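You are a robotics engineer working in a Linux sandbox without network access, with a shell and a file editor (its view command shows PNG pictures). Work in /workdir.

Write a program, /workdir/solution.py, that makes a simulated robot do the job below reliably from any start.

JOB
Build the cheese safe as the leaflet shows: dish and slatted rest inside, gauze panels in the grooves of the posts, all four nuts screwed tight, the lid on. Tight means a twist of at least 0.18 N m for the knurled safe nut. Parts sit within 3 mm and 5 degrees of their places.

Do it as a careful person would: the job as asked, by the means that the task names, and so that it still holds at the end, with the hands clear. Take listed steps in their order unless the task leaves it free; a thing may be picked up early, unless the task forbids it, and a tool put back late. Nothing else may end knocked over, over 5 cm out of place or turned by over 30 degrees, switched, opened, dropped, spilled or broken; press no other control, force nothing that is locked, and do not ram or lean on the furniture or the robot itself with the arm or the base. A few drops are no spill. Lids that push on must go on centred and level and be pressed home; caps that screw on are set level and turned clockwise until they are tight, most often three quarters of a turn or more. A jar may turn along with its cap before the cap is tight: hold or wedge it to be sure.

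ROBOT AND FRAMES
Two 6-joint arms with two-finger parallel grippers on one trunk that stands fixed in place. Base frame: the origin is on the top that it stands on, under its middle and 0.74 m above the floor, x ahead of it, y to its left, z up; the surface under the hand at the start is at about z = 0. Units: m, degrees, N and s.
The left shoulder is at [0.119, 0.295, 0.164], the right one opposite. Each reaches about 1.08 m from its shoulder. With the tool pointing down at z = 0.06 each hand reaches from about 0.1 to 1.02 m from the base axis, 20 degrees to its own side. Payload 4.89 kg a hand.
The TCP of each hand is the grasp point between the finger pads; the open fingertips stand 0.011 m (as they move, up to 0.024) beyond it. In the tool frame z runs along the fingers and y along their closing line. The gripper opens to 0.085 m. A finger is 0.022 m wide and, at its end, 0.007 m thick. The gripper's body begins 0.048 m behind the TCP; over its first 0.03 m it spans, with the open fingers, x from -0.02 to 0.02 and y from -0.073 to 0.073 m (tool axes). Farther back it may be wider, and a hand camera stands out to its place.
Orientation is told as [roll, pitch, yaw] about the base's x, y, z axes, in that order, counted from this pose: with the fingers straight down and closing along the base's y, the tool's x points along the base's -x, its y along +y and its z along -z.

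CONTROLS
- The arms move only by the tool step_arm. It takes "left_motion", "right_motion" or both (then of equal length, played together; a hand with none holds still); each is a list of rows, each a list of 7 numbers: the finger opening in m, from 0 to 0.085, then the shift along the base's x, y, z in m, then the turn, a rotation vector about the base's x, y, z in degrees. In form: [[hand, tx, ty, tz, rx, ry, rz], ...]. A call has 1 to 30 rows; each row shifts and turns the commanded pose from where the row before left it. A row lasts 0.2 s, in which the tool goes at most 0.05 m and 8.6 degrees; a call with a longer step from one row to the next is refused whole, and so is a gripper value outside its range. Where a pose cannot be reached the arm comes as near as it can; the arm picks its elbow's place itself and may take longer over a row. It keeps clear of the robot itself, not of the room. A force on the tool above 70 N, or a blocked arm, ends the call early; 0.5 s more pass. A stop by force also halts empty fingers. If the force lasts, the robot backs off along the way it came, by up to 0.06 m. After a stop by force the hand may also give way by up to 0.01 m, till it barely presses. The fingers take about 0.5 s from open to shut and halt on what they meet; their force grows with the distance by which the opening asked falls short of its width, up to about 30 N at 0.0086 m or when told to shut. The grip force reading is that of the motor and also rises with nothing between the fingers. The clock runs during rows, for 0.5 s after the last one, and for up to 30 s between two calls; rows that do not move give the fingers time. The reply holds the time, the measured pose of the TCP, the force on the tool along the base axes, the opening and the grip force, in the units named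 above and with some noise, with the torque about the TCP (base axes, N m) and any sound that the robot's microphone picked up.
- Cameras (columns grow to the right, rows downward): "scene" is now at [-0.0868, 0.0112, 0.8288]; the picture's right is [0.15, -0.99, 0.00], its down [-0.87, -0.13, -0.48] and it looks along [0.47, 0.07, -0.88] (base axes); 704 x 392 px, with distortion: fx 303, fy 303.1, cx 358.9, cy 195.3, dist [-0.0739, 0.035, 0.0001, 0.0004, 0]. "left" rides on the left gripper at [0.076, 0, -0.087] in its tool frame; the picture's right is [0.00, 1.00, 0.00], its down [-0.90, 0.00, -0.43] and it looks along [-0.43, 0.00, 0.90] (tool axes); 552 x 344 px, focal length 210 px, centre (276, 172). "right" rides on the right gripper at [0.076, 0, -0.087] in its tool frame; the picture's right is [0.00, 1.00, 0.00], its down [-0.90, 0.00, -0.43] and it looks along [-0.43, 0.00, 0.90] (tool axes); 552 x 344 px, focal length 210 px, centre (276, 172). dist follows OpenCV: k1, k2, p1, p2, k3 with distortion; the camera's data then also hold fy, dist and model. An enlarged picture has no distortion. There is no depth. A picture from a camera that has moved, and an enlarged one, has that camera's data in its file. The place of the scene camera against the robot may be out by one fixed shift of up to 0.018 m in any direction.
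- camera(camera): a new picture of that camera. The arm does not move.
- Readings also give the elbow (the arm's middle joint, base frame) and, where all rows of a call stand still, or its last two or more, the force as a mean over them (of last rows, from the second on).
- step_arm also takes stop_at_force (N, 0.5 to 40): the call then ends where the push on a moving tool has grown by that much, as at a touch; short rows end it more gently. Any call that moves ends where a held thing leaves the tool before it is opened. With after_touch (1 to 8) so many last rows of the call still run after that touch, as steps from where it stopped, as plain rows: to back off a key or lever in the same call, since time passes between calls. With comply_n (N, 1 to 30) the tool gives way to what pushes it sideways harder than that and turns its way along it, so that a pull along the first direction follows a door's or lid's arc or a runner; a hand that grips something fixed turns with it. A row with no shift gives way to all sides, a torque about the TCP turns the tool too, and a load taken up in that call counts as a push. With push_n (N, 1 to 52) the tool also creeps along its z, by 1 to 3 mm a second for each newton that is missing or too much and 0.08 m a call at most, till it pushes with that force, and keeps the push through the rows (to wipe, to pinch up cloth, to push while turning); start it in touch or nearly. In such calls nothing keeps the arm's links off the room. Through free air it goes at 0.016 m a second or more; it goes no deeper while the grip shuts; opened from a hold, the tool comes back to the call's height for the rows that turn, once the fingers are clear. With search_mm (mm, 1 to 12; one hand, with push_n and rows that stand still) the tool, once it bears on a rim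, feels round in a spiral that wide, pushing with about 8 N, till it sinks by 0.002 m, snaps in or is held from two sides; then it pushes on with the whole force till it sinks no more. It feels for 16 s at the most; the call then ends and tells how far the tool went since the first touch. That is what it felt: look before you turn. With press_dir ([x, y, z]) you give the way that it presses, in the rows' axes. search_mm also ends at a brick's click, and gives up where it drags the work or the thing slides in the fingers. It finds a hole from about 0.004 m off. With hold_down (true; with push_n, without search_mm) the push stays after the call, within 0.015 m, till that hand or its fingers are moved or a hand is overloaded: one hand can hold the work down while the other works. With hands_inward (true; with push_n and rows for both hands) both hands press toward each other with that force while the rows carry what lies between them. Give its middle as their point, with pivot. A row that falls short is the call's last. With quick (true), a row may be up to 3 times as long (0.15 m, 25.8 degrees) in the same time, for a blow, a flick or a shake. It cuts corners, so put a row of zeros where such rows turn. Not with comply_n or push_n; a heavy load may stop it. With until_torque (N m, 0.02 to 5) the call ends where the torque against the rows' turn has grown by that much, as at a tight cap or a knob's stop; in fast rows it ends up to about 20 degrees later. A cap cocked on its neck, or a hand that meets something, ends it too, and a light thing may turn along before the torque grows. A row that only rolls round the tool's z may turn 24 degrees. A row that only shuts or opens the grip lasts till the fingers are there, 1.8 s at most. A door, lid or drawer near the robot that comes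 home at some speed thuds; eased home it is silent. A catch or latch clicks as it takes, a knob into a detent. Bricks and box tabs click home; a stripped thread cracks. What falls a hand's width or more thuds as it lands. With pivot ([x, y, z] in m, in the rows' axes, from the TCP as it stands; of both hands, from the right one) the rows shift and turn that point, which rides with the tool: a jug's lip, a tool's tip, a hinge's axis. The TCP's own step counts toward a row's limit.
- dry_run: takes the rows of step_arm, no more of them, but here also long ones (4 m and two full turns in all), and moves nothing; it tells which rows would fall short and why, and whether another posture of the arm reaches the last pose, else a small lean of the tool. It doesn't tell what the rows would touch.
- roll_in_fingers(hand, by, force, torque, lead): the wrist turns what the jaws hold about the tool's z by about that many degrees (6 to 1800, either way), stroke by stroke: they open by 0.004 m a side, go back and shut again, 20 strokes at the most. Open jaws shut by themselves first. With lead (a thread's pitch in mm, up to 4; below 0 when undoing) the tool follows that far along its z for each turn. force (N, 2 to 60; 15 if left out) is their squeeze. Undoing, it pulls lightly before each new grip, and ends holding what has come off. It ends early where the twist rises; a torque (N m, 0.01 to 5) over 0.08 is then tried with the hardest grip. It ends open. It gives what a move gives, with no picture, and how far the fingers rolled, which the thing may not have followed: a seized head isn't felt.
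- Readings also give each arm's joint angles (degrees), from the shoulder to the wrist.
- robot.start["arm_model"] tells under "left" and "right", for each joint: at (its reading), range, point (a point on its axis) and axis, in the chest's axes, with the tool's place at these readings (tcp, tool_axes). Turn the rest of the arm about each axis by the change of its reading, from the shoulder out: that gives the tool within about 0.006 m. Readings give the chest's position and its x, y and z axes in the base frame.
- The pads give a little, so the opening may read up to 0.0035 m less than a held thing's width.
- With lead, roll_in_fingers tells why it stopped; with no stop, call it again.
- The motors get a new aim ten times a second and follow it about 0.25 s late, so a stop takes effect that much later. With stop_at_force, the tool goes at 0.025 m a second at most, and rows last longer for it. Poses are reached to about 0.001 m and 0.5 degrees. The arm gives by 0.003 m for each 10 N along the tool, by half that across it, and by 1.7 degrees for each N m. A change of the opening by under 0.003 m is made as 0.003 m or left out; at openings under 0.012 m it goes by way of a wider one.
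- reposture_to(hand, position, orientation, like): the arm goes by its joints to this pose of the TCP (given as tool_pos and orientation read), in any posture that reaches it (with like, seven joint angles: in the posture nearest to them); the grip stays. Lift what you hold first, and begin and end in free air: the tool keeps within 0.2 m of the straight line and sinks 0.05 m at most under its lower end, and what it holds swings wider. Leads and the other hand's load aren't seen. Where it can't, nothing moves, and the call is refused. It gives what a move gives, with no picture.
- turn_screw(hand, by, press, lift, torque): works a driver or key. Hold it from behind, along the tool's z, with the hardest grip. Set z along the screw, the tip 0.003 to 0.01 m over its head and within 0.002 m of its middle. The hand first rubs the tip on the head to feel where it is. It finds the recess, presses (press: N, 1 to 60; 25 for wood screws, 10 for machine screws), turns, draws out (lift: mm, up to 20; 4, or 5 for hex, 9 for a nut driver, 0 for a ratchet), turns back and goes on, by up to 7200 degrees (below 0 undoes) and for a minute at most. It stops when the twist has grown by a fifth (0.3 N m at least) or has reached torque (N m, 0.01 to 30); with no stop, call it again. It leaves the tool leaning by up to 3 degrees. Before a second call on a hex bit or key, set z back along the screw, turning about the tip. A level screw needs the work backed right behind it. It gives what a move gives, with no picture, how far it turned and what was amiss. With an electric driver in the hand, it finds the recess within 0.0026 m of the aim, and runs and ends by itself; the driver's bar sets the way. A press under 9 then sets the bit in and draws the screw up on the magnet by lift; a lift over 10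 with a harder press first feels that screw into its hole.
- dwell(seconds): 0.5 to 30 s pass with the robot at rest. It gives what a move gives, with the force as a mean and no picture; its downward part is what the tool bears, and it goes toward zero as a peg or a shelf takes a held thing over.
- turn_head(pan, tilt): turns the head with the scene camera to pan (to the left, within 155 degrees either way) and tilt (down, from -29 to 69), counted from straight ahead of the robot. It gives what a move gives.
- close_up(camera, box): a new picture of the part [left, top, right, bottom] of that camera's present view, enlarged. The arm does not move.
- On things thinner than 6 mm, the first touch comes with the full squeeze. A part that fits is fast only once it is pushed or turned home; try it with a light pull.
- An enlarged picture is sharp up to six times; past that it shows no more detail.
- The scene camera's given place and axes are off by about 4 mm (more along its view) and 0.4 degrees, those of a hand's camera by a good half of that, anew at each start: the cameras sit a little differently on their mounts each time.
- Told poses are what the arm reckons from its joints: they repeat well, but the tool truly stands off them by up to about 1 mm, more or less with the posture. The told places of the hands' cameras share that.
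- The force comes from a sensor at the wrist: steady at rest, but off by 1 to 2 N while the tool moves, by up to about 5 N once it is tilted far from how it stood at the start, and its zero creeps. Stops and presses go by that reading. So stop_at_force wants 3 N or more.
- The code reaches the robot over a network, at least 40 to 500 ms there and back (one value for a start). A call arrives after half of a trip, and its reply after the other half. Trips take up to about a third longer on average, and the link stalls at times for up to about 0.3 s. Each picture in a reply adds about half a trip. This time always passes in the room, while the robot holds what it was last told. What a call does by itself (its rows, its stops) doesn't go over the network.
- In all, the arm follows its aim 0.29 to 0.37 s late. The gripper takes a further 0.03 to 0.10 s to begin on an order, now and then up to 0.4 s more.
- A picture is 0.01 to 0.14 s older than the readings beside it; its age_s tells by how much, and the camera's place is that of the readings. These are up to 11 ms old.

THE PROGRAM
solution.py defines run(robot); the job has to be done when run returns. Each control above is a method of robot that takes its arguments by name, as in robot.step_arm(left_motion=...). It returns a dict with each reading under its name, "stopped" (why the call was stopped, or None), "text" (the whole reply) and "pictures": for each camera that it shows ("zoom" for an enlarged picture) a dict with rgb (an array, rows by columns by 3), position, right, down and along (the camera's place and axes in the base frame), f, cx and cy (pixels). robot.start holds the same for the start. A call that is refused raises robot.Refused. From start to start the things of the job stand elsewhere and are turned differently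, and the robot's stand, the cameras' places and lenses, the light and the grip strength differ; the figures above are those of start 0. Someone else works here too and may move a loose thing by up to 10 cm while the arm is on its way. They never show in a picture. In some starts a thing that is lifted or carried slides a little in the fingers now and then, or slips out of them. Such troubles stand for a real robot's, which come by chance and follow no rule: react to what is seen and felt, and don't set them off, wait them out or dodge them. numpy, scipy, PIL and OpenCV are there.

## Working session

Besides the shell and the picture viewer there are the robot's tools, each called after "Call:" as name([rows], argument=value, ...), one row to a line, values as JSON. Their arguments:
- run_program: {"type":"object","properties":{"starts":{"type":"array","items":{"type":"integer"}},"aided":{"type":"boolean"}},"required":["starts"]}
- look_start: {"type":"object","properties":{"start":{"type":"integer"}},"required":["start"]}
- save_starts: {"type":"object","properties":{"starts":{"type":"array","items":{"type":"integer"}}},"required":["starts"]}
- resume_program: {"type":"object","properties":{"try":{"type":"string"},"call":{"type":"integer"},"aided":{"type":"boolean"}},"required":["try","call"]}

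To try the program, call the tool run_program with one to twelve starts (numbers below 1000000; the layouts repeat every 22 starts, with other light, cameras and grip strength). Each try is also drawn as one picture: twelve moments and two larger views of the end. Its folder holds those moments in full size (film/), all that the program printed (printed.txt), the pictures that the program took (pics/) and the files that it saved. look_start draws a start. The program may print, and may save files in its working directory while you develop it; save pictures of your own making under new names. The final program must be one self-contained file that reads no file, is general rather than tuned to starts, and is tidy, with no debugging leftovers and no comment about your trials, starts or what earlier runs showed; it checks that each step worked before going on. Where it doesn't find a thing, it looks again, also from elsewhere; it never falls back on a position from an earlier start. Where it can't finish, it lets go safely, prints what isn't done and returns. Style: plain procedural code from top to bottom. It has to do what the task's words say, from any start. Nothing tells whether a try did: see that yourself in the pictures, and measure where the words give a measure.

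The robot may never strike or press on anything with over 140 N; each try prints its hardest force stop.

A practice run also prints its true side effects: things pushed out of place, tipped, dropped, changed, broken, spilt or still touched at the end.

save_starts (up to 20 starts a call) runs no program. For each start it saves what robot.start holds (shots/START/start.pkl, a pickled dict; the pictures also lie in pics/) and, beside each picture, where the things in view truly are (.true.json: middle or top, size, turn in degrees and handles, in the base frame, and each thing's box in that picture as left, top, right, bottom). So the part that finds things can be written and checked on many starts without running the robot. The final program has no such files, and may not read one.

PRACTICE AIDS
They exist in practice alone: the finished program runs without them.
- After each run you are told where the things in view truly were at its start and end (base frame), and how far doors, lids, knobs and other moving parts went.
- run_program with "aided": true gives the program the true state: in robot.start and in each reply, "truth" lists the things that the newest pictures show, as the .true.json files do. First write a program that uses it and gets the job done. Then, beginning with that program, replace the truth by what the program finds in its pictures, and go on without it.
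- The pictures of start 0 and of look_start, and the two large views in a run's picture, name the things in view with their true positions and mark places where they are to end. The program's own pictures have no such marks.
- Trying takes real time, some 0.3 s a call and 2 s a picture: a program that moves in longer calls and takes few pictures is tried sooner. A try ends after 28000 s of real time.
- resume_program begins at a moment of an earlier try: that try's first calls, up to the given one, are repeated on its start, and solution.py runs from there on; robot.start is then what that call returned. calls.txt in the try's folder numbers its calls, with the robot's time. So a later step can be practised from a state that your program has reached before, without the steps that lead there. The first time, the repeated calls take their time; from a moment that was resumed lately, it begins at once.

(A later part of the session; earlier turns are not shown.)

```bash
cd /workdir && cat src/f_hand.py
```

```text
# ---------------------------------------------------------------- choosing a grasp

ANY_WAY, STEEPEST = range(0, 360, 20), 72
LEANS = [0] + [sign * lean for lean in (15, 28, 40, 52, 65, 80, 95, 110, 125, 140, 155, 170) for sign in (-1, 1)]

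# For each kind: points between the pads, how far the fingertips go beyond them, the part's width there,
# the opening for the approach, and the hand's possible turns about the part.
GRIPS = {
    "dish": ([(0, 0, 0.0145)], 0.006, 0.042, 0.058, ANY_WAY),
    "rest": ([(0, 0, 0.040)], 0.007, 0.018, 0.026, (0, 180)),
    "post": ([(0, 0, 0.102)], 0.010, 0.024, 0.040, (0, 90, 180, 270)),
    "long": ([(0, 0, 0.101)], 0.009, 0.006, 0.022, (0, 180)),
    "short": ([(0, 0, 0.101)], 0.009, 0.006, 0.022, (0, 180)),
    "frame": ([(0, 0.0625, 0.006), (0, -0.0625, 0.006)], 0.008, 0.035, 0.043, (0, 180)),
    "lid": ([(0, 0, 0.036)], 0.010, 0.026, 0.044, (0, 90, 180, 270)),
    "nut": ([(0, 0, 0.0105)], 0.0075, 0.0265, 0.038, ANY_WAY),
}


def grasp_pose(kind, point, yaw, lean, back=0.0):
    """The tool's pose in the part's axes."""
    _, beyond, width, _, _ = GRIPS[kind]
    R = pointing(yaw, lean)
    beyond -= back + 0.008 * min(abs(np.sin(np.radians(lean))), 0.6)
    return pose(turn(yaw * Z) @ point - (tip_reach(width) - beyond) * R[:, 2], R)


def backed_off(T, by):
    """A tool pose farther up, in a direction that keeps the fingers on either side of what is between them."""
    return shifted(T, by * unit(Z - T[2, 1] * T[:3, 1]))


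def awkwardness(hand, T):
    """The cost of a tool pose: nothing for fingers down with the last joint in its middle, without end when out of reach."""
    lean = angle_between(T[:3, 2], -Z)
    p = lean < STEEPEST and posture(hand, T)
    return lean / 50 + abs(p["roll"]) / 400 if p and abs(p["roll"]) < ROLL_LIMIT - 8 else np.inf


def cramp(hand, T, width, rise, ignore):
    """The cost of little room round the hand at a pose and on its way up from there; without end where it would touch."""
    room = clearance(hand, [T], width, ignore, load=False) + 0.01
    if room > 0.0105:
        room = min(room, clearance(hand, [backed_off(T, h) for h in (0.02, rise / 2, rise)], width, ignore, load=False) + 0.004)
    return max(0.02 - room, 0) * 60 if room > 0.0105 else np.inf


def best_place(hand, kind, grasp, places, rise):
    """Of a part's possible places, the number of the one that the hand reaches best with this grasp, and its cost."""
    best = (np.inf, None)
    for cost, k in sorted((awkwardness(hand, place @ grasp), k) for k, place in enumerate(places)):
        if cost < best[0]:
            best = min(best, (cost + cramp(hand, places[k] @ grasp, GRIPS[kind][2] + 0.009, rise, []), k), key=lambda b: b[0])
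    return best


def can_reach(hand, T):
    """Whether the hand has a clear way to a grasp."""
    way = route(hand, backed_off(T, 0.04))
    return way is not None and is_taken(hand, way + [backed_off(T, -0.002)])


def plan_grasp(hand, name, places, rise):
    """The best grasp with which the hand can both take the part where it is and set it in one of these places, or None."""
    kind = things[name]["kind"]
    points, _, _, wide, yaws = GRIPS[kind]
    parts = [things[name]["pose"]] + ([things[name]["pose"] @ OVERTURNS[kind]] if kind in OVERTURNS else [])
    body, queue = placed(SHAPES[kind]["solids"], np.eye(4)), []
    for part, point, yaw, lean, back in itertools.product(parts, points, yaws, LEANS, (0, 0.0025, 0.005)):
        grasp = grasp_pose(kind, point, yaw, lean, back)
        blind = kind == "long" and lean > -15
        to_take = awkwardness(hand, part @ grasp) + 150 * back + lean / 500 + 1.5 * blind
        to_set = min(angle_between(place[:3, :3] @ grasp[:3, 2], -Z) for place in places[:4]) if to_take < np.inf else 90
        if to_set < STEEPEST:
            heapq.heappush(queue, (to_take + to_set / 50, len(queue), to_take, grasp, part))
    while queue and queue[0][0] < np.inf:
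        cost, number, to_take, grasp, part = heapq.heappop(queue)
        if to_take is None:
            log("plan", name, "cost %.2f" % cost, show(grasp @ pose(R=DOWN)))
            if can_reach(hand, part @ grasp):
                things[name]["pose"] = part
                return grasp
        elif solid_gap(moved(grasp, hand_spheres(wide)), body) > 0.0005:
            cost = to_take + cramp(hand, part @ grasp, wide, 0.06, [name])
            if cost < np.inf:
                heapq.heappush(queue, (cost + best_place(hand, kind, grasp, places, rise)[0], number, None, grasp, part))
    return None


# ---------------------------------------------------------------- taking and setting down

def measure_held(hand):
    """Finds how the part sits between the fingers: about as it was taken, or, where it has slid, anew."""
    held = now["held"][hand]
    name = held["name"]
    kind = things[name]["kind"]
    pic = picture(hand, bounds(kind, things[name]["pose"], 0.008))
    T, sag, spin = tool(hand), 1.2 if kind in ("frame", "lid") else 0.3, 1.5 if kind == "lid" else 0.3
    sink = 0.0003 if kind in PANELS else 0.004
    options = {"axes": T[:3, :3], "about": apply(T, (0, 0, 0.012))}
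    part, share = fits(kind, T @ held["taken"], [pic], (0.0006, 0.0004, 0.0003, sag, sag, spin), [name], **options)
    slid, slid_share = fits(kind, T @ held["taken"], [pic], (0.003, 0.0004, sink, sag, 4.0, spin), [name], **options)
    log("held", name, show(inverse(T) @ part @ inverse(held["taken"])), "%.2f" % share, "wide", show(inverse(T) @ slid @ inverse(held["taken"])), "%.2f" % slid_share, "SLID" * int(slid_share > share + 0.1))
    if slid_share > share + 0.1:
        part, share, held["taken"] = slid, slid_share, inverse(T) @ slid
    if share > 0.8 * GOOD:
        held["pose"], things[name]["pose"] = inverse(T) @ part, part


def pick(hand, name, grasp):
    """Takes a part with this grasp, after a last look from just above it."""
    _, _, width, wide, _ = GRIPS[things[name]["kind"]]
    set_grip(hand, wide)
    first = things[name]["pose"]
    travel(hand, backed_off(first @ grasp, 0.04))
    seen = measure(hand, name, 0.003)
    if seen and apart(first, things[name]["pose"])[0] > 0.0015:
        send(hand, line(tool(hand), backed_off(things[name]["pose"] @ grasp, 0.04)))
        seen = measure(hand, name, 0.0015)
    if not seen:
        raise Trouble("the %s is not where it was" % name)
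    part = things[name]["pose"]
    send(hand, line(tool(hand), backed_off(part @ grasp, 0.036)), still=1)
    if not creep(hand, part @ grasp, 0.003, 5.0):
        send(hand, [backed_off(tool(hand), 0.0012)])
    arrived = apart(tool(hand), part @ grasp)[0] < 0.0045
    log("at grasp", name, arrived, show(inverse(part @ grasp) @ tool(hand)), state(hand))
    if arrived:
        set_grip(hand, 0.0)
        log("closed", state(hand))
    if not arrived or abs(opening(hand) + 0.0008 - width) > 0.0028:
        set_grip(hand, wide)
        send(hand, line(tool(hand), backed_off(part @ grasp, 0.04), 0.01))
        raise Trouble("the fingers did not get hold of the %s" % name)
    between = inverse(tool(hand)) @ part
    between[1, 3] -= apply(between, grasp[:3, 3])[1]
    now["held"][hand] = {"name": name, "pose": between, "taken": between, "width": width, "from": part}
    lift_clear(hand)
    measure_held(hand)


def let_go(hand, rise=0.04):
    """Opens the fingers a little and draws them off upward."""
    now["held"][hand] = None
    set_grip(hand, opening(hand) + 0.009)
    send(hand, line(tool(hand), backed_off(tool(hand), rise), 0.012))


def put_down(hand, T):
    """Sets the held part down at a pose outside the safe."""
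    goal = T @ inverse(now["held"][hand]["pose"])
    travel(hand, raised(goal, 0.03))
    creep(hand, raised(goal, -0.004), 0.003, 4.0)
    let_go(hand)


# ---------------------------------------------------------------- setting a part into the safe

def aim(hand, place, height):
    """The tool pose that has the held part at this height over its place in the safe."""
    return raised(things["safe"]["pose"] @ place, height) @ inverse(now["held"][hand]["pose"])


def miss(hand, place):
    """Where the held part stands against its place, in the place's axes."""
    return inverse(things["safe"]["pose"] @ place) @ things[now["held"][hand]["name"]]["pose"]


def line_up(hand, place, height):
    """Holds the part over its place, measuring both the part and the safe."""
    travel(hand, aim(hand, place, height + 0.012))
    measure_held(hand)
    if measure(hand, "safe", 0.002) is None:
        raise Trouble("the safe is not where it was")
    send(hand, line(tool(hand), aim(hand, place, height)))
    measure_held(hand)
    measure(hand, "safe", 0.001)
    log("lined up", show(miss(hand, place)), "safe", show(things["safe"]["pose"]))


def sink(hand, place, height):
    """Lowers the held part through free air or along its guides, going on past a light rub."""
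    for limit in (8.0, 10.0, 12.0):
        if creep(hand, aim(hand, place, height), 0.005, limit) or miss(hand, place)[2, 3] < height + 0.003:
            return True
    return False


def wiggle(hand, place, radius):
    """Presses lightly and feels round in a spiral."""
    pressed, turns = aim(hand, place, miss(hand, place)[2, 3] - 0.0022), np.arange(28) * np.pi / 5
    send(hand, [shifted(pressed, radius * min(a / 8, 1) * np.array([np.cos(a), np.sin(a), 0])) for a in turns] + [pressed], still=1)


def enter(hand, place, entry):
    """Lowers the held part past the height where it meets a rim; where it lands on the rim, it feels round for the way in."""
    below = max(entry - 0.007, -0.002)
    for radius in (0.0018, 0.0024, 0.003, 0.004, None):
        through = creep(hand, aim(hand, place, below), 0.0015)
        log("entry %.0f radius" % (entry * 1e3), radius, through, show(miss(hand, place)), state(hand))
        if through or miss(hand, place)[2, 3] < entry - min(0.0032, 0.55 * entry):
            return True
        if radius is None:
            return False
        if radius > 0.002:
            send(hand, [aim(hand, place, entry + 0.004)])
            measure_held(hand)
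            creep(hand, aim(hand, place, below), 0.0015)
        wiggle(hand, place, radius)


def level_on_posts(hand, place, entry):
    """Stands a panel on the tops of its two posts, beside the grooves: that levels it in the fingers and tells its height."""
    held, beside = now["held"][hand], place @ pose(0.0075 * Y)
    send(hand, line(tool(hand), aim(hand, beside, entry + 0.012), 0.005), still=0)
    if creep(hand, aim(hand, beside, entry - 0.008), 0.002, 7.0):
        return False
    off = miss(hand, beside)
    log("levelled", show(off), state(hand))
    grip = apply(inverse(held["pose"]), (0, 0, 0.012))
    level = pose(yaw=yaw_of(off), R=turn(np.degrees(np.arctan2(off[2, 1], off[2, 2])) * X) @ turn(yaw_of(off) * Z))
    level[:3, 3] = apply(off, grip) - level[:3, :3] @ grip
    level[2, 3] = entry
    held["pose"] = held["taken"] = inverse(tool(hand)) @ things["safe"]["pose"] @ beside @ level
    send(hand, line(tool(hand), aim(hand, beside, entry + 0.009), 0.005) + [aim(hand, place, entry + 0.009)])
    measure_held(hand)
    measure(hand, "safe", 0.001)
    return True


def enter_grooves(hand, place, entry):
    """Sets a panel's one corner in its groove, draws that post outward with it, and swings the other corner down.

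    It feels from side to side as it goes.
    """
    held = now["held"][hand]
    end = np.sign(apply(inverse(held["pose"]), CAMERA[:3, 3])[0])
    corner = end * SHAPES[things[held["name"]]["kind"]]["solids"][0, 3] * X
    tilt = np.degrees(0.005 / abs(corner[0]))

    def held_at(inset, depth, slope, sway):
        part = pose(corner + (-end * inset, sway, entry - depth), turn(end * slope * Y)) @ pose(-corner)
        return things["safe"]["pose"] @ place @ part @ inverse(held["pose"])

    sways = 0.0018 * np.sin(np.arange(1, 25) * np.pi / 4)
    first = [held_at(0.0022, depth, tilt, sway) for depth, sway in zip(np.linspace(-0.002, 0.005, 16), sways)]
    over = [held_at(inset, 0.005, tilt, 0) for inset in (0.001, 0, -0.0008, -0.0012)]
    second = [held_at(-0.0012, 0.005 + 0.002 * t, tilt * (1 - t), sway) for t, sway in zip(np.linspace(0.2, 1, 24), sways)]
    send(hand, line(tool(hand), held_at(0.0022, -0.003, tilt, 0), 0.005), still=1)
    ok = send(hand, first + over, still=0, stop_at_force=10.0)
    log("corner", ok, show(miss(hand, place)), state(hand))
    ok = ok and send(hand, second, still=0, stop_at_force=10.0)
    log("swung", ok, show(miss(hand, place)), state(hand))
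    ok = ok and creep(hand, aim(hand, place, entry - 0.02), 0.002, 6.0)
    log("in grooves", ok, show(miss(hand, place)), state(hand))
    return ok


def lower(hand, place, entries):
    """Lowers the held part into its place, slowly at the heights where it enters something."""
    is_panel = things[now["held"][hand]["name"]]["kind"] in PANELS
    for entry in entries:
        if is_panel and not (level_on_posts(hand, place, entry) and enter_grooves(hand, place, entry)):
            return False
        if not is_panel and not (sink(hand, place, entry + 0.003) and enter(hand, place, entry)):
            return False
    if miss(hand, place)[2, 3] > 0.006 and not sink(hand, place, 0.004):
        return False
    for limit in (4.0, 8.0):
        creep(hand, aim(hand, place, -0.006), limit=limit)
        log("seated", show(miss(hand, place)), state(hand))
        if miss(hand, place)[2, 3] < 0.003:
            return True
        wiggle(hand, place, 0.0015)
    return False


def sits_in(hand, name, place):
    """Whether a picture, from here or from elsewhere, shows the part within a small distance of its place."""
    kind, pics = things[name]["kind"], []
    lean, spin = 0.25 if kind in ("post", *PANELS) else 1.0, 0.001 if kind in ROUND else 1.0
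    for _ in range(3):
        measure(hand, "safe", 0.0015)
        there = things["safe"]["pose"] @ place
        pics.append(picture(hand, bounds(kind, there, 0.008)))
        T, share = fits(kind, there, pics[-1:], (0.001, 0.001, 0.002, lean, lean, spin), [name], axes=there[:3, :3])
        log("placed", name, show(inverse(there) @ T), "%.2f" % share)
        if share > GOOD and np.linalg.norm(middle_of(kind, T) - middle_of(kind, there)) < 0.003 and apart(T, there)[1] < 5:
            things[name]["pose"] = T
            return True
        if len(pics) == 3 or not look_at(hand, middle_of(kind, there), 0.14 + 1.3 * size_of(kind), pics, [name, "safe"]):
            return False


def spin_down(hand, strokes):
    """Runs a loose nut down its rod in long strokes of the wrist, ending early where it turns stiffly."""
    for _ in range(strokes):
        roll, wide = (STROKE / 13 * tool(hand)[:3, 2]).tolist(), now["grip"][hand]
        forth = [[0.024, 0, 0, 0, 0, 0, 0], [0.024, 0, 0, -0.001, 0, 0, 0]] + [[0.024, 0, 0, 0, *roll]] * 13
        back = [[wide, 0, 0, 0, 0, 0, 0], [wide, 0, 0, 0.001, 0, 0, 0]] + [[wide, 0, 0, 0, *(-np.array(roll)).tolist()]] * 13
        stiff = take_in(now["robot"].step_arm(**{hand + "_motion": forth}, until_torque=0.12))["stopped"]
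        log("stroke", stiff, state(hand))
        if stiff:
            return
        take_in(now["robot"].step_arm(**{hand + "_motion": back}))


def round_nut(hand, seat, roll):
    """Brings the open fingers down round the nut on a rod, with the arm's last joint at this angle."""
    set_grip(hand, 0.036)
    grasps = [grasp_pose("nut", (0, 0, 0.0105), yaw, 0, 0.004) for yaw in range(0, 360, 4)]
    grasp = min(grasps, key=lambda grasp: abs(posture(hand, things["safe"]["pose"] @ seat @ grasp)["roll"] - roll))
    travel(hand, raised(things["safe"]["pose"] @ seat @ grasp, 0.03))
    if not measure(hand, "safe", 0.002):
        raise Trouble("the safe is not where it was")
    goal = things["safe"]["pose"] @ seat @ grasp
    send(hand, line(tool(hand), raised(goal, 0.022)), still=0)
    creep(hand, goal, 0.004, 6.0)
    log("at nut", show(inverse(goal) @ tool(hand)), state(hand))


def screw_tight(hand, name, place):
    """Turns a nut that sits on its rod down onto the frame, until it is tight there. Returns its place."""
    seat = raised(place, -NUT_REST)
    round_nut(hand, seat, STROKE / 2)
    spin_down(hand, 6)
    for torque in TWISTS:
        reply = take_in(now["robot"].roll_in_fingers(hand=hand, by=720, force=25, torque=torque, lead=1000 * PITCH))
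        log("rolled", reply.get("fingers rolled"), reply["stopped"], state(hand), reply.get("sound") or "")
        set_grip(hand, 0.04)
        send(hand, line(tool(hand), raised(tool(hand), 0.025), 0.015), still=1)
        if "torque asked for" in (reply["stopped"] or "") and sits_in(hand, name, seat):
            return seat
        round_nut(hand, seat, 0)
    raise Trouble("the %s did not get tight" % name)


def build_in(name, place):
    """Makes a part that sits in its place a piece of the safe's shape."""
    now["built"][name] = (things.pop(name)["kind"], place)
    SHAPES["safe"] = merged([("base", np.eye(4)), *now["built"].values()])
```

```bash
cd /workdir && cat src/g_steps.py src/z_run.py exp/devlog.py dev.py ed.py lg.sh t13.py
```

```text
# ---------------------------------------------------------------- getting ready

def look_round():
    """Finds the base and both trays, and notes what the arms must keep off."""
    for hand in HANDS:
        send(hand, line(tool(hand), raised(tool(hand), 0.39 - tool(hand)[2, 3])), still=0)
    pic = survey("right", ("safe", "frame", "lid"), (0.08, 0.5, -0.45, 0.25))
    tray = things["frame"]["pose"][:3, 3] * (1, 1, 0) - 0.056 * X
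    note("tray", "tray", pose(tray))
    note("leaflet", "leaflet", pose(tray + (0.16, -0.075, 0)))
    note("furniture", "beyond", pose(tray + (0.335, 0.335, 0)))
    note_cloth(pic)
    for k, place in enumerate(brass_spots(pic, area_round(tray, 0.33))):
        note("nut %d" % k, "nut", pose(place * (1, 1, 0)))
    pic = survey("left", ("rack",), (0.15, 0.55, 0.15, 0.6))
    rack = things.pop("rack")["pose"]
    note("rack", "tray", rack)
    for k, (kind, T) in enumerate(RACK):
        note("%s %d" % (kind, k), kind, rack @ T)
    for name in ("rest", "dish"):
        spot("left", name, pic, area_round(rack[:3, 3] + 0.1 * X, 0.35))


def sliding_way(grasp, goal):
    """The clearest way along which the right hand can slide the base to the goal, and how much room it has."""
    start, best = things["safe"]["pose"], (-1.0, None)
    now["held"]["right"] = {"name": "safe", "pose": inverse(grasp), "width": 0.043}
    for share, turned in ((0.5, 0.5), (0.7, 0.0), (0.25, 0.0), (0.25, 1.0), (0.0, 0.0)):
        place = start[:3, 3] + (goal - start)[:3, 3] * (share, 1, 0)
        between = pose(place, turn(turned * wrap(yaw_of(goal) - yaw_of(start)) * Z) @ start[:3, :3])
        way = line(start @ grasp, between @ grasp, 0.012, 4.0) + line(between @ grasp, goal @ grasp, 0.012, 4.0)
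        rooms = np.minimum([clearance("right", [T], 0.044, ["table"]) for T in [start @ grasp] + way], 0.015)
        best = max(best, (rooms.min() - min(rooms[0], 0) + 0.1 * rooms.mean(), way), key=lambda b: b[0])
    now["held"]["right"] = None
    return best


def draw_base_out():
    """Slides the base to the free ground between the trays, where both arms reach all of it."""
    middle = (things["rack"]["pose"][:3, 3] + things["tray"]["pose"][:3, 3]) / 2
    for _ in range(4):
        base = things["safe"]["pose"]
        goal = pose((0.41, middle[1], base[2, 3]), yaw=90 + 180 * np.round((yaw_of(base) - 90) / 180))
        if apart(base, goal)[0] < 0.03 and apart(base, goal)[1] < 15:
            return
        options = []
        for side in (1, -1):
            for yaw in (90, -90):
                grasp = pose((side * 0.0412, 0, 0.038), pointing(yaw))
                if cramp("right", base @ grasp, 0.044, 0.15, ["safe"]) < 0.5:
                    options.append((sliding_way(grasp, goal)[0] - abs(posture("right", base @ grasp)["roll"]) / 1e5, grasp))
        room, grasp = max(options, key=lambda option: option[0], default=(-1, None))
        log("drag room", room)
        if room < -0.004:
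            raise Trouble("there is no room to slide the base out")
        set_grip("right", 0.047)
        travel("right", raised(base @ grasp, 0.15))
        if measure("right", "safe", 0.002):
            base = things["safe"]["pose"]
            send("right", line(tool("right"), raised(base @ grasp, 0.14)), still=0)
            if creep("right", raised(base @ grasp, 0.01), 0.005, 6.0):
                creep("right", raised(base @ grasp, -0.004))
                log("in slot", show(inverse(base) @ tool("right")), state("right"))
                if tool("right")[2, 3] < base[2, 3] + 0.04:
                    send("right", [raised(tool("right"), 0.001)])
                    set_grip("right", 0.0)
                    grasp = inverse(base) @ tool("right")
                    if opening("right") > 0.038:
                        send("right", sliding_way(grasp, goal)[1] or [], stop_at_force=25.0)
                        things["safe"]["pose"] = tool("right") @ inverse(grasp)
                    set_grip("right", 0.046)
            send("right", line(tool("right"), raised(tool("right"), 0.19 - tool("right")[2, 3]), 0.02))
        if not measure("right", "safe", 0.003):
            locate("safe", "safe", things["safe"]["pose"][:3, 3])
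    raise Trouble("the base could not be slid out")


def get_ready():
    look_round()
    work_with("right")
    calibrate("right")
    draw_base_out()
    work_with("left")
    calibrate("left")


# ---------------------------------------------------------------- the steps of the leaflet

# For each kind, in the leaflet's order: the hand that sets it in, its places in the safe, its turns that are all
# the same there, and the heights over its place at which it enters something.
STEPS = {
    "dish": ("left", [pose(SEAT * Z)], ANY_WAY, [0.005]),
    "rest": ("left", [pose(SEAT * Z)], (0, 180), [0.005]),
    "post": ("left", [pose((x, y, SEAT), yaw=yaw) for (x, y), yaw in zip(CORNERS, (180, 270, 0, 90))], (0,), [0.144, 0.121, 0.005]),
    "long": ("left", [pose((0, y, BASE_TOP)) for y in (-0.062, 0.062)], (0, 180), [0.111]),
    "short": ("left", [pose((x, 0, BASE_TOP), yaw=90) for x in (-0.095, 0.095)], (0, 180), [0.111]),
    "frame": ("right", [pose(0.131 * Z)], (0, 180), [0.028, 0.004]),
    "nut": ("right", [pose((x, y, 0.143 + NUT_REST)) for x, y in CORNERS], ANY_WAY, [0.016 - NUT_REST]),
    "lid": ("right", [pose(0.135 * Z)], (0, 180), [0.008]),
}


def free_places(kind):
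    _, places, turns, _ = STEPS[kind]
    return [place @ pose(yaw=yaw) for place in places for yaw in turns
            if all(other != kind or apart(place, taken)[0] > 0.01 for other, taken in now["built"].values())]


def spare_places(name, landings):
    """Poses in which a part can rest on the free ground between the robot and the safe."""
    kind, places = things[name]["kind"], []
    others = solids_of([other for other in things if other not in (name, "table")])
    for x, y, yaw, R in itertools.product((0.18, 0.25), (0, -0.1, 0.1), range(0, 360, 45), landings):
        T = pose(R=turn(yaw * Z) @ R)
        corners = bounds(kind, T, 0)
        T = shifted(T, (x, y + things["safe"]["pose"][1, 3], -corners[:, 2].min()) - corners.mean(0) * (1, 1, 0))
        if solid_gap(moved(T, part_spheres(kind)), others) > 0.02:
            places.append(T)
    return places


def take_for(name, places, rise):
    """Takes a part with a hand that can bring it to one of these places. Returns that hand and the place's number."""
    kind = things[name]["kind"]
    for hand in (STEPS[kind][0], OTHER[STEPS[kind][0]]):
        work_with(hand)
        grasp = plan_grasp(hand, name, places, rise) if places else None
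        if grasp is not None:
            pick(hand, name, grasp)
            return hand, best_place(hand, kind, grasp, places, rise)[1]
    return None, None


def restack(name):
    """Sets a part that cannot go straight into the safe down anew: upright, or failing that on its side."""
    for landings in (LANDINGS[:1], LANDINGS[2:]):
        places = [] if things[name]["kind"] in PANELS else spare_places(name, landings)
        hand, number = take_for(name, places, 0.04)
        if hand:
            put_down(hand, places[number])
            return
    if not things.pop("cloth", None):
        raise Trouble("no hand can take the %s" % name)


def set_in(name):
    """Takes a part from where it lies and sets it into a free place of the safe. Returns that place, or None."""
    kind = things[name]["kind"]
    places, entries = free_places(kind), STEPS[kind][3]
    hand, number = take_for(name, [things["safe"]["pose"] @ place for place in places], entries[0] + 0.03)
    if hand is None:
        return restack(name)
    place = places[number]
    for _ in range(3):
        line_up(hand, place, entries[0] + 0.014)
        checkpoint(name + " lined up", place=place)
        if lower(hand, place, entries):
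            if kind == "lid":
                creep(hand, aim(hand, place, -0.008), 0.001, 12.0)
            let_go(hand)
            return place if sits_in(hand, name, place) else None
        creep(hand, aim(hand, place, entries[0] + 0.02), 0.005, 20.0)
    raise Trouble("the %s did not go in" % name)


def regain(name):
    """After a mishap: frees the hand and finds the safe again. Returns the part's place if it has ended up in one."""
    hand = now["working"]
    if now["held"][hand]:
        lift_clear(hand)
        put_down(hand, now["held"][hand]["from"])
    set_grip(hand, 0.04)
    lift_clear(hand)
    if not (look_at(hand, middle_of("safe", things["safe"]["pose"]), 0.3, ignore=["safe", name]) and measure(hand, "safe", 0.004)):
        locate("safe", "safe", things["safe"]["pose"][:3, 3])
    last = inverse(things["safe"]["pose"]) @ things[name]["pose"]
    place = min(free_places(things[name]["kind"]), key=lambda place: np.dot(apart(place, last), (1, 1e-4)))
    return place if np.hypot(*(place - last)[:2, 3]) < 0.015 and sits_in(now["working"], name, place) else None


def next_part(kind):
    """The name of the next loose part of a kind, with its pose known."""
    hand = STEPS[kind][0]
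    work_with(hand)
    for name in sorted((name for name in things if things[name]["kind"] == kind), key=lambda name: things[name]["pose"][1, 3]):
        if name in things and (kind not in ROUND or confirm(hand, name)):
            return name
    name = "%s %d" % (kind, 10 + len(now["built"]))
    locate(name, kind, things["rack"]["pose"][:3, 3] + 0.23 * X if hand == "left" else things["tray"]["pose"][:3, 3] - 0.2 * X)
    return name


def install(kind):
    """Sets one part of a kind into the safe, starting anew from wherever it is when something goes wrong."""
    name = next_part(kind)
    for _ in range(7):
        try:
            place = set_in(name)
        except Trouble as trouble:
            log("TROUBLE", trouble)
            checkpoint("trouble " + name)
            if "no hand" in str(trouble):
                raise
            place = regain(name)
        if place is not None:
            build_in(name, screw_tight(now["working"], name, place) if kind == "nut" else place)
            checkpoint(name + " done")
            return
        locate(name, kind, middle_of(kind, things[name]["pose"]))
    raise Trouble("the %s could not be set in" % name)


def finish():
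    """Puts back what is still held and takes both hands clear."""
    for hand in sorted(HANDS, key=lambda hand: hand != now["working"]):
        try:
            if now["held"][hand]:
                lift_clear(hand)
                put_down(hand, now["held"][hand]["from"])
            if "rack" in things:
                park(hand)
        except (Trouble, now["robot"].Refused) as trouble:
            print("The %s hand could not be cleared: %s." % (hand, trouble))


def run(robot):
    robot = Counting(robot)  # dev
    begin(robot)
    to_do = [kind for kind, (_, places, _, _) in STEPS.items() for _ in places]
    try:
        get_ready()
        checkpoint("ready")
        while to_do:
            install(to_do[0])
            to_do.pop(0)
        print("The cheese safe is built.")
    except (Trouble, robot.Refused) as trouble:
        log(traceback.format_exc())
        checkpoint("failed")
        print("Stopped because %s. Not yet in place: %s." % (trouble, ", ".join(to_do)))
    finish()
import pickle, base64, zlib, time, traceback
LOG = open("log.txt", "w")
T0 = time.time()
def log(*a):
    print("%6.1f" % now["reply"].get("clock", 0), *a, *(["wall %.0f cpu %.0f" % (time.time() - T0, time.process_time())] if a[0] == "CHECKPOINT" else []), file=LOG, flush=True)
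def show(T):
    return "[%.1f %.1f %.1f | %.1f %.1f %.1f]" % (*(T[:3, 3] * 1e3), *Rotation.from_matrix(T[:3, :3]).as_euler("xyz", degrees=True))
def state(h):
    r = now["reply"]
    return "tool %s F %s T %s w %.4f g %.0f" % (show(tool(h) @ pose(R=DOWN)), r[h + "_force"], r[h + "_torque"], r[h + "_grip_width"], r[h + "_grasp_force"])
class Counting:
    def __init__(s, r, n=0): s.r, s.n, s.start, s.Refused = r, n, r.start, r.Refused
    def __getattr__(s, k):
        def f(**kw):
            s.n += 1
            out = getattr(s.r, k)(**kw)
            s.last = out
            return out
        return f
def checkpoint(label, **extra):
    n = now["robot"].n
    log("CHECKPOINT", label, "call", n)
    pickle.dump(dict(things=things, now={k: v for k, v in now.items() if k not in ("robot", "reply")}, reply={k: v for k, v in now["reply"].items() if k != "pictures"}, cloth=SHAPES.get("cloth"), extra=extra, n=n), open("cp_%d.pkl" % n, "wb"))
def restore(robot, blob):
    d = pickle.loads(zlib.decompress(base64.b64decode(blob)))
    things.clear(); things.update(d["things"]); now.clear(); now.update(d["now"]); now.update(robot=Counting(robot, d["n"]), reply=d["reply"])
    if d["cloth"]: SHAPES["cloth"] = d["cloth"]
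    SHAPES["safe"] = merged([("base", np.eye(4)), *now["built"].values()])
    return d["extra"]
def guarded(f):
    try: f()
    except Exception as e:
        log(traceback.format_exc()); print("FAILED", repr(e)); checkpoint("failed")
import json,cv2,numpy as np,glob,os
def load(path):
    path=path.replace('.png','')
    d=json.load(open(path+'.json'))
    d={k:(np.array(v) if isinstance(v,list) else v) for k,v in d.items()}
    d['rgb']=cv2.imread(path+'.png')[:,:,::-1].copy()
    return d
def back(pic,uv,z):
    uv=np.atleast_2d(np.array(uv,float))
    r=pic['along']+((uv[:,:1]-pic['cx'])*pic['right']+(uv[:,1:]-pic['cy'])*pic['down'])/pic['f']
    return pic['position']+r*((z-pic['position'][2])/r[:,2:])
def proj(pic,P):
    d=np.asarray(P,float)-pic['position']; z=d@pic['along']
    return np.stack([pic['cx']+pic['f']*(d@pic['right'])/z, pic['cy']+pic['f']*(d@pic['down'])/z],-1)
def rect(pic,c,ex,ey,w,h,res,grid=None):
    """picture on the plane through c spanned by ex (right), ey (down); w,h,res,grid in mm"""
    X,Y=np.meshgrid(np.arange(-w/2,w/2,res),np.arange(-h/2,h/2,res))
    P=np.array(c)+X[...,None]*1e-3*np.array(ex)+Y[...,None]*1e-3*np.array(ey)
    uv=proj(pic,P).astype(np.float32)-0.5
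    im=cv2.remap(pic['rgb'][:,:,::-1],uv[...,0],uv[...,1],cv2.INTER_CUBIC)
    if grid:
        H,W=im.shape[:2]
        for k in range(-int(w/2/grid),int(w/2/grid)+1):
            x=int(round((k*grid+w/2)/res)); 
            for y in range(-int(h/2/grid),int(h/2/grid)+1): cv2.circle(im,(x,int(round((y*grid+h/2)/res))),1,(255,255,0) if (k%5 or y%5) else (0,0,255),-1)
    return im
import core,pickle
def setup(start=0):
    class Rb: pass
    r=Rb(); r.start=pickle.load(open('/workdir/shots/0/start.pkl','rb')); core.begin(r)
def lpic(path,hand,width=0.085,tool=None):
    d=load(path); p=core.as_picture(hand,d); p['tool']=p['told']@core.inverse(core.CAMERA) if tool is None else tool; p['width']=width; p['rgb']=d['rgb']; return p
def truth(s):
    T={}
    for ss in (s%22,s%22+22):
      for c in ('scene','left','right'):
        try: L=json.load(open(f'/workdir/shots/{ss}/pics/000_{c}.true.json'))['things']
        except: continue
        for t in L:
            if t['centre'] not in [u['centre'] for u in T.get(t['name'],[])]: T.setdefault(t['name'],[]).append(t)
    return T
def draw(pic,items,scale=2,im=None):
    if im is None:
        im=np.clip(np.exp(pic['log'])-8,0,255).astype(np.uint8)[:,:,::-1]
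        im=cv2.resize(im,None,fx=scale,fy=scale,interpolation=cv2.INTER_CUBIC)
    for k,(kind,T) in enumerate(items):
        P,_=core.edges_in_view(kind,T,pic,core.solids_of([]))
        for u in (core.project(pic,P)+0.5)*scale-0.5: 
            x,y=int(round(u[0])),int(round(u[1])); im[y,x]=[(255,255,0),(255,0,255),(0,255,0),(0,0,255)][k%4]
            if scale>=2: im[y,x+1]=im[y,x]
    return im
def grid(ims,cols):
    h=max(i.shape[0] for i in ims);w=max(i.shape[1] for i in ims); rows=(len(ims)+cols-1)//cols
    M=np.zeros((rows*h,cols*w,3),np.uint8)
    for k,i in enumerate(ims): M[k//cols*h:k//cols*h+i.shape[0],k%cols*w:k%cols*w+i.shape[1]]=i
    return M
def rect2(pic,T,c,ex,ey,w,h,res,grid=10):
    """rectified view on a plane given in the part's frame (mm), with a grid"""
    X,Y=np.meshgrid(np.arange(-w/2,w/2,res),np.arange(-h/2,h/2,res))
    P=core.apply(T,np.array(c)*1e-3+X[...,None]*1e-3*np.array(ex)+Y[...,None]*1e-3*np.array(ey))
    uv=core.project(pic,P).astype(np.float32)
    im=cv2.remap(np.ascontiguousarray(pic['rgb'][:,:,::-1]),uv[...,0],uv[...,1],cv2.INTER_CUBIC)
    for k in range(-int(w/2/grid),int(w/2/grid)+1):
        for y in range(-int(h/2/grid),int(h/2/grid)+1): cv2.circle(im,(int(round((k*grid+w/2)/res)),int(round((y*grid+h/2)/res))),1,(255,255,0) if (k%5 or y%5) else (0,0,255),-1)
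    return im
def prof(pic,T,a,b,along=(0,0,0),n=3):
    """edge positions (mm along a->b) in the part's frame"""
    a,b=np.array(a)*1e-3,np.array(b)*1e-3; L=np.linalg.norm(b-a); t=np.arange(0,L,0.0001)
    c=0
    for k in np.linspace(-1,1,9):
        P=core.apply(T,a+t[:,None]*(b-a)/L+k*np.array(along)*1e-3); c=c+core.sample(core.blurred(pic,0.8),core.project(pic,P)[None])[0]/9
    g=np.linalg.norm(np.gradient(c,axis=0),axis=1)*10
    i=[k for k in range(3,len(g)-3) if g[k]==g[max(0,k-5):k+6].max()]
    i=sorted(sorted(i,key=lambda k:-g[k])[:n]); ax=np.argmax(np.abs(b-a))
    return [(round(float((a+t[k]*(b-a)/L)[ax]*1e3),1),round(float(g[k]),2)) for k in i]
KIND={'cheese safe base':'base','grooved safe post':'post','long gauze panel':'long','short gauze panel':'short','little vinegar dish':'dish','slatted cheese rest':'rest','safe top frame':'frame','cheese safe lid':'lid','knurled safe nut':'nut'}
def tposes(s):
    out=[]
    for n,L in truth(s).items():
        if n in KIND:
            for t in L:
                if any(k==KIND[n] and np.linalg.norm(T[:2,3]-t['centre'][:2])<.004 for k,T,_ in out): continue
                out.append((KIND[n],core.pose((*t['centre'][:2],t['centre'][2]-t['size'][2]/2),yaw=t['yaw']),t['tilt']))
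    return out
def rpics(run,s):
    out=[]
    for f in sorted(glob.glob(f'/workdir/runs/{run}_start{s}/pics/*.png')):
        if '/000_' in f: continue
        d=json.load(open(f[:-4]+'.json')); out.append(f)
    return out
def lcp(path):
    d=pickle.load(open(path,'rb')); setup()
    core.things.clear(); core.things.update(d['things']); r=core.now['reply']; core.now.update(d['now']); core.now['reply']=d.get('reply',r)
    if d['cloth']: core.SHAPES['cloth']=d['cloth']
    core.SHAPES['safe']=core.merged([('base',np.eye(4)),*core.now['built'].values()])
    return d['extra']
def ldata(d):
    cps=sorted(glob.glob(d+'/cp_*.pkl'),key=lambda f:int(f.split('_')[-1][:-4])); lcp(cps[-1])
    D=pickle.load(open(d+'/data.pkl','rb')); G={}
    for e in D:
        p=e['pic']; p['log']=np.log(p['rgb'].astype(np.float32)+8); p['blurred']={}
        e['truth']=e['truth']['things'] if isinstance(e['truth'],dict) else e['truth']
        G.setdefault(e['label'],[]).append(e)
    return G
def use(e):
    core.things.clear(); core.things.update({n:t for n,t in e['things'].items() if not n.startswith(('junk','brass'))})
    if e['table'] is not None: core.now['table',e['pic']['hand']]=e['table']
def sub(f,a,b,n=1):
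    p='/workdir/src/'+f; s=open(p).read()
    assert s.count(a)>=1,(f,a[:60],s.count(a))
    assert n!=1 or s.count(a)==1,(f,a[:60],s.count(a))
    open(p,'w').write(s.replace(a,b))
def func(f,name,new):
    """replace a top-level function"""
    import re
    p='/workdir/src/'+f; s=open(p).read()
    a=s.index('def '+name+'('); m=re.search(r'\n\n\n(?=\S)|\n*\Z',s[a:])
    b=a+m.start()
    if new.strip(): s=s[:a]+new.strip('\n')+s[b:]
    else: s=s[:a]+s[b:].lstrip('\n')
    open(p,'w').write(s)
#!/bin/bash
# lg.sh run start [from-pattern] : log without the fit lines
grep -v '   fit ' runs/$1_start$2/log.txt | sed -E -e 's/stopped in row/row/; s/the force on the tool changed by as much as was asked; *(the *)?[a-z]*/touch/; s/ w 0\.0([0-9]{3}) g [0-9]+/ w\1/' ${NT:+-e 's/tool \[[^]]*\] //'} | awk -v p="$3" 'p==""||f||$0~p{f=1;print}' | grep -v -E '^  +[A-Za-z^~]|^Trace|^$' | cut -c1-${W:-200}
from dev import *
from core import *
import core,glob
for s in (177,178,181,186,180):
    f=[l for l in open(f'runs/026_start{s}/log.txt') if 'CHECKPOINT ready' in l][0].split()
    lcp(f'runs/026_start{s}/cp_{f[4]}.pkl')
    safe=things['safe']['pose']; target=safe[:3,3]+0.15*Z
    print(s,show(safe),show(tool('left')))
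    for hand in HANDS:
        save=dict(now['reply'])
        if hand=='left':
            now['reply']=dict(save); now['reply']['right_tool_pos']=[0.4,-0.3,0.3]; now['reply']['right_orientation']=[0,0,0]
        else:
            now['reply']=dict(save); now['reply']['left_tool_pos']=[0.4,0.4,0.3]; now['reply']['left_orientation']=[0,0,0]
        for lean in (-40,-30,52,65):
            out=[]
            for yaw in range(-180,180,15):
                T=viewpoint(target,0.44,yaw,lean); ray=(T@CAMERA)[:3,3]-target
                az=np.degrees(np.arctan2(ray[1],ray[0]))
                if SIDE[hand]*ray[1]<0.1: continue
                p=posture(hand,T)
                if not p: continue
                c=clearance(hand,[T])
                sp=np.vstack([*arm_spheres(p),moved(T,hand_spheres(OPEN))]); sp=sp[sp[:,2]+sp[:,3]>0.18]
                gap=(np.hypot(*(sp[:,:2]-target[:2]).T)-sp[:,3]).min()
                out.append('az%d r%d p%d c%d g%d'%(az,p['roll'],p['pan'],c*1e3,gap*1e3))
            print('  ',hand,lean,' | '.join(out))
        now['reply']=save
    if s==181: break
```

```bash
cd /workdir && ls runs/ | tail -30; NT=1 W=190 ./lg.sh 026 186 "post 7 done|post 4 done" | head -90
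```

```text
019_start150
019_start153
020_start147
021_start147
022_start154
022_start155
022_start156
022_start158
022_start160
022_start162
022_start163
022_start168
022_start169
022_start170
022_start173
023_start170
024_start147
025_start147
026_start176
026_start177
026_start178
026_start179
026_start180
026_start181
026_start182
026_start183
026_start184
026_start185
026_start186
026_start187
 312.5 CHECKPOINT post 4 done call 145 wall 712 cpu 22
 312.5 plan post 5 cost 1.00 [-4.2 0.0 117.5 | 0.0 -15.0 0.0]
 329.4 at grasp post 5 True [0.3 -0.4 -0.2 | -0.0 -0.3 0.3] F [0.0, -0.6, 1.2] T [-0.02, 0.0, 0.02] w403
 330.9 closed F [-0.4, -1.0, 1.4] T [-0.04, 0.05, 0.02] w240
 334.1 held post 5 [1.0 -0.1 0.1 | 0.1 0.2 -0.1] 0.36 wide [0.5 -0.1 0.9 | 0.1 1.4 -0.0] 0.58 SLID
 339.4 held post 5 [-0.4 -0.2 0.0 | 0.0 0.0 -0.0] 0.55 wide [-2.7 -0.1 2.1 | 0.1 1.1 -0.0] 0.54 
 342.5 held post 5 [-0.6 -0.3 -0.0 | 0.1 0.0 -0.0] 0.54 wide [-3.3 -0.2 2.2 | 0.1 1.3 -0.0] 0.55 
 342.5 lined up [1.3 0.4 158.9 | -0.1 -0.1 -0.3] safe [409.0 149.6 0.3 | -0.1 -0.2 90.9]
 342.5 CHECKPOINT post 5 lined up call 162 wall 804 cpu 23
 348.9 entry 144 radius 0.0018 True [-0.7 0.4 136.7 | -0.2 0.4 -0.0] F [-0.4, 0.4, 0.6] T [-0.09, 0.01, -0.02] w240
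 352.6 STOP row 4 (left hand): touch F [-0.4, 0.5, 1.9] T [-0.04, 0.01, -0.01] w240 
 352.6 entry 121 radius 0.0018 False [0.5 -0.2 122.7 | -0.1 -0.1 -0.0] F [-0.4, 0.5, 1.9] T [-0.04, 0.01, -0.01] w240
 362.1 entry 121 radius 0.0024 True [0.6 0.1 113.5 | -0.1 -0.1 0.0] F [-0.6, 0.4, 0.8] T [0.04, 0.01, 0.01] w240
 369.7 STOP row 4 (left hand): touch F [-1.0, 0.2, 0.2] T [-0.06, -0.01, -0.03] w240 
 369.7 entry 5 radius 0.0018 False [-0.0 -0.3 6.5 | -0.1 -0.0 0.0] F [-1.0, 0.2, 0.2] T [-0.06, -0.01, -0.03] w240
 378.6 STOP row 5 (left hand): touch F [-0.4, 0.5, 1.4] T [-0.12, -0.01, -0.03] w240 
 378.6 entry 5 radius 0.0024 False [-0.3 -0.3 2.6 | -0.1 0.1 -0.1] F [-0.4, 0.5, 1.4] T [-0.12, -0.01, -0.03] w240
 380.4 held post 5 [-0.5 -0.2 0.0 | 0.1 -0.1 -0.1] 0.52 wide [-2.3 -0.2 2.1 | 0.1 -0.2 -0.0] 0.50 
 383.2 STOP row 7 (left hand): touch F [0.1, -0.3, 1.7] T [-0.22, 0.08, -0.03] w240 
 392.1 STOP row 4 (left hand): touch F [-0.2, 0.2, 1.6] T [-0.05, 0.01, -0.01] w240 
 392.1 entry 5 radius 0.003 False [-0.0 1.2 2.5 | 0.3 0.3 -0.1] F [-0.2, 0.2, 1.6] T [-0.05, 0.01, -0.01] w240
 393.8 held post 5 [-0.6 -0.1 0.0 | 0.3 -0.1 -0.1] 0.56 wide [-2.3 -0.1 1.6 | 0.3 -0.4 -0.1] 0.50 
 396.3 STOP row 5 (left hand): touch F [-0.1, 1.2, 1.7] T [0.05, 0.03, 0.0] w240 
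 405.0 STOP row 3 (left hand): touch F [-0.5, -0.9, 0.0] T [-0.22, 0.04, -0.01] w240 
 405.0 entry 5 radius 0.004 False [-1.1 -1.5 4.3 | -0.3 0.3 -0.2] F [-0.5, -0.9, 0.0] T [-0.22, 0.04, -0.01] w240
 406.6 held post 5 [-0.5 -0.4 0.1 | 0.3 -0.2 -0.1] 0.57 wide [-3.0 -0.3 2.1 | 0.3 -0.0 -0.1] 0.51 
 409.0 STOP row 4 (left hand): touch F [-1.1, -0.7, 0.8] T [-0.19, 0.06, -0.02] w240 
 417.7 STOP row 3 (left hand): touch F [-0.8, -0.8, 0.0] T [-0.24, 0.03, -0.03] w240 
 417.7 entry 5 radius None False [-0.7 -0.9 4.4 | 0.2 0.0 -0.0] F [-0.8, -0.8, 0.0] T [-0.24, 0.03, -0.03] w240
 428.6 held post 5 [-0.4 -0.3 0.0 | 0.4 0.1 -0.2] 0.44 wide [-2.3 -0.2 1.9 | 0.5 -0.4 -0.2] 0.54 SLID
 431.6 held post 5 [-0.0 0.1 0.0 | 0.1 0.0 -0.0] 0.63 wide [-0.8 0.1 0.8 | 0.1 0.4 -0.0] 0.56 
 431.6 lined up [2.2 1.4 158.3 | -0.0 -0.5 -0.0] safe [407.8 150.2 -0.1 | -0.2 -0.3 92.6]
 431.6 CHECKPOINT post 5 lined up call 195 wall 1272 cpu 24
 437.9 entry 144 radius 0.0018 True [0.8 0.1 137.7 | -0.0 -0.0 -0.0] F [-0.1, 1.9, 1.5] T [0.11, -0.05, -0.01] w240
 441.9 STOP row 5 (left hand): touch F [0.1, 0.3, 1.9] T [-0.06, 0.05, -0.02] w240 
 441.9 entry 121 radius 0.0018 False [0.3 -0.1 121.6 | -0.3 0.1 0.0] F [0.1, 0.3, 1.9] T [-0.06, 0.05, -0.02] w240
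 451.3 entry 121 radius 0.0024 True [0.2 0.3 114.3 | -0.1 -0.0 -0.0] F [-0.7, 1.2, 1.4] T [0.0, 0.11, -0.02] w240
 459.0 STOP row 5 (left hand): touch F [0.0, -0.6, 0.4] T [-0.26, 0.01, -0.02] w240 
 459.0 entry 5 radius 0.0018 False [0.0 0.1 5.4 | -0.0 -0.2 -0.0] F [0.0, -0.6, 0.4] T [-0.26, 0.01, -0.02] w240
 467.8 STOP row 4 (left hand): touch F [-0.1, 0.2, 1.6] T [-0.1, 0.02, -0.03] w240 
 467.8 entry 5 radius 0.0024 False [0.4 -0.2 1.5 | 0.1 0.2 0.0] F [-0.1, 0.2, 1.6] T [-0.1, 0.02, -0.03] w240
 469.6 STOP row 4 (left hand): touch F [-0.2, 0.4, 1.9] T [-0.08, 0.01, -0.03] w240 
 469.6 seated [0.3 -0.2 1.5 | 0.1 0.2 0.0] F [-0.2, 0.4, 1.9] T [-0.08, 0.01, -0.03] w240
 473.6 placed post 5 [-0.5 0.2 1.3 | -0.1 0.0 -0.4] 0.55
 473.6 CHECKPOINT post 5 done call 210 wall 1436 cpu 24
 473.6 plan post 6 cost 1.03 [4.2 0.0 117.5 | 0.0 15.0 0.0]
 491.0 at grasp post 6 True [1.5 -0.1 0.5 | -0.0 -0.0 0.1] F [-0.4, 1.3, 0.4] T [-0.17, -0.06, 0.02] w403
 492.4 closed F [-0.7, 1.0, 0.7] T [-0.12, -0.08, 0.02] w240
 495.5 held post 6 [0.1 0.1 0.1 | -0.1 -0.1 -0.0] 0.73 wide [-1.0 0.1 1.6 | -0.1 0.1 -0.0] 0.68 
 502.4 held post 6 [-0.6 -0.3 0.0 | -0.1 -0.2 0.0] 0.58 wide [-2.1 -0.2 2.0 | 0.0 0.1 0.0] 0.58 
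 505.4 held post 6 [-0.7 -0.4 0.0 | -0.1 -0.1 0.0] 0.53 wide [-2.4 -0.3 2.2 | -0.0 0.1 0.0] 0.55 
 505.4 lined up [-0.1 0.5 157.9 | 0.0 0.1 0.3] safe [407.5 151.0 0.6 | -0.2 0.0 93.5]
 505.4 CHECKPOINT post 6 lined up call 227 wall 1524 cpu 25
 511.6 entry 144 radius 0.0018 True [-0.5 0.8 137.2 | 0.0 0.1 -0.2] F [0.3, -0.5, 0.9] T [-0.04, 0.04, 0.03] w240
 516.5 entry 121 radius 0.0018 True [-0.1 0.7 114.2 | -0.0 0.0 0.3] F [0.2, 1.1, 1.3] T [0.08, 0.02, 0.03] w240
 524.7 STOP row 7 (left hand): touch F [0.3, 0.4, 2.5] T [-0.06, 0.03, 0.03] w240 
 524.7 entry 5 radius 0.0018 False [-0.2 -0.2 3.0 | -0.1 0.1 -0.2] F [0.3, 0.4, 2.5] T [-0.06, 0.03, 0.03] w240
 533.4 STOP row 3 (left hand): touch F [0.0, -0.7, 1.6] T [0.02, -0.04, 0.01] w240 
 533.4 entry 5 radius 0.0024 False [0.6 0.7 2.8 | 0.1 -0.1 0.3] F [0.0, -0.7, 1.6] T [0.02, -0.04, 0.01] w240
 535.0 held post 6 [-0.3 -0.4 0.1 | 0.1 -0.3 0.0] 0.56 wide [-2.2 -0.2 2.9 | 0.0 -0.2 0.0] 0.64 
 538.0 STOP row 7 (left hand): touch F [0.2, -0.5, 1.8] T [-0.05, 0.0, 0.03] w240 
 546.6 STOP row 3 (left hand): touch F [0.4, -0.3, 1.5] T [-0.06, 0.04, 0.03] w240 
 546.6 entry 5 radius 0.003 False [-0.2 -0.8 2.7 | -0.3 0.4 0.3] F [0.4, -0.3, 1.5] T [-0.06, 0.04, 0.03] w240
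 548.2 held post 6 [-0.4 -0.5 0.1 | 0.1 -0.4 0.0] 0.59 wide [-2.4 -0.3 3.0 | 0.1 -0.2 0.0] 0.73 SLID
 551.1 STOP row 7 (left hand): touch F [-0.3, -0.8, 1.8] T [-0.06, 0.03, 0.03] w240 
 559.7 STOP row 2 (left hand): touch F [0.5, 0.1, 1.2] T [-0.06, 0.01, 0.04] w240 
 559.7 entry 5 radius 0.004 False [0.5 -0.7 -0.8 | -0.1 0.1 -0.1] F [0.5, 0.1, 1.2] T [-0.06, 0.01, 0.04] w240
 561.4 STOP row 3 (left hand): touch F [0.3, 0.0, 1.5] T [-0.05, 0.01, 0.03] w240 
 561.4 seated [0.5 -0.6 -0.8 | -0.1 0.1 -0.2] F [0.3, 0.0, 1.5] T [-0.05, 0.01, 0.03] w240
 565.3 placed post 6 [-0.0 0.3 0.5 | -0.1 -0.0 -0.2] 0.75
 565.3 CHECKPOINT post 6 done call 250 wall 1793 cpu 25
 565.3 plan post 7 cost 0.59 [0.0 0.0 116.0 | 0.0 0.0 180.0]
 581.6 at grasp post 7 True [-0.3 -0.1 0.5 | -0.2 0.1 -0.1] F [-0.2, 0.3, 1.0] T [-0.08, -0.03, 0.01] w403
 583.1 closed F [0.1, 0.3, 1.1] T [-0.1, 0.0, 0.01] w240
 586.1 held post 7 [0.3 -0.3 0.1 | -0.1 0.3 0.0] 0.53 wide [-2.5 -0.3 3.5 | -0.0 1.6 -0.0] 0.65 SLID
 591.6 held post 7 [0.7 0.1 0.1 | -0.1 0.1 -0.0] 0.67 wide [1.2 0.1 -0.4 | -0.1 -0.1 -0.0] 0.63 
 594.8 held post 7 [0.7 0.2 0.1 | -0.1 0.1 -0.0] 0.65 wide [1.2 0.1 -0.3 | -0.1 -0.1 -0.0] 0.59 
 594.8 lined up [-0.7 0.1 158.3 | -0.1 0.2 0.1] safe [407.1 150.0 0.4 | -0.1 -0.0 94.0]
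 594.8 CHECKPOINT post 7 lined up call 267 wall 1855 cpu 26
 601.0 entry 144 radius 0.0018 True [-0.6 -0.3 137.0 | 0.3 0.2 0.1] F [-0.5, 0.4, 0.7] T [-0.09, -0.08, 0.02] w240
 605.9 entry 121 radius 0.0018 True [0.2 0.4 114.0 | 0.1 -0.2 0.1] F [-0.3, 0.2, 0.7] T [-0.05, -0.06, 0.02] w240
 614.9 entry 5 radius 0.0018 True [-0.4 -0.6 -0.8 | -0.2 0.1 0.1] F [-0.5, 0.4, 3.1] T [-0.08, -0.07, 0.01] w240
 616.5 STOP row 3 (left hand): touch F [-0.5, 0.2, 1.6] T [-0.07, -0.08, 0.01] w240 
 616.5 seated [-0.4 -0.5 -0.8 | -0.2 0.1 0.1] F [-0.5, 0.2, 1.6] T [-0.07, -0.08, 0.01] w240
 620.4 placed post 7 [0.3 -0.3 -0.1 | 0.0 -0.0 0.1] 0.61
 620.4 CHECKPOINT post 7 done call 278 wall 1932 cpu 26
 620.4 plan long 1 cost 0.93 [-4.5 0.0 117.8 | 0.0 -15.0 0.0]
 636.8 at grasp long 1 True [0.5 -1.3 -0.0 | 0.0 0.1 0.1] F [0.1, -0.5, 1.4] T [-0.04, 0.01, 0.02] w224
 638.4 closed F [0.1, -0.4, 1.6] T [-0.07, 0.01, 0.03] w061
 641.4 held long 1 [0.1 -0.2 -0.0 | 0.6 0.0 -0.1] 0.71 wide [0.6 -0.2 -0.0 | 0.6 -0.2 -0.2] 0.66 
```

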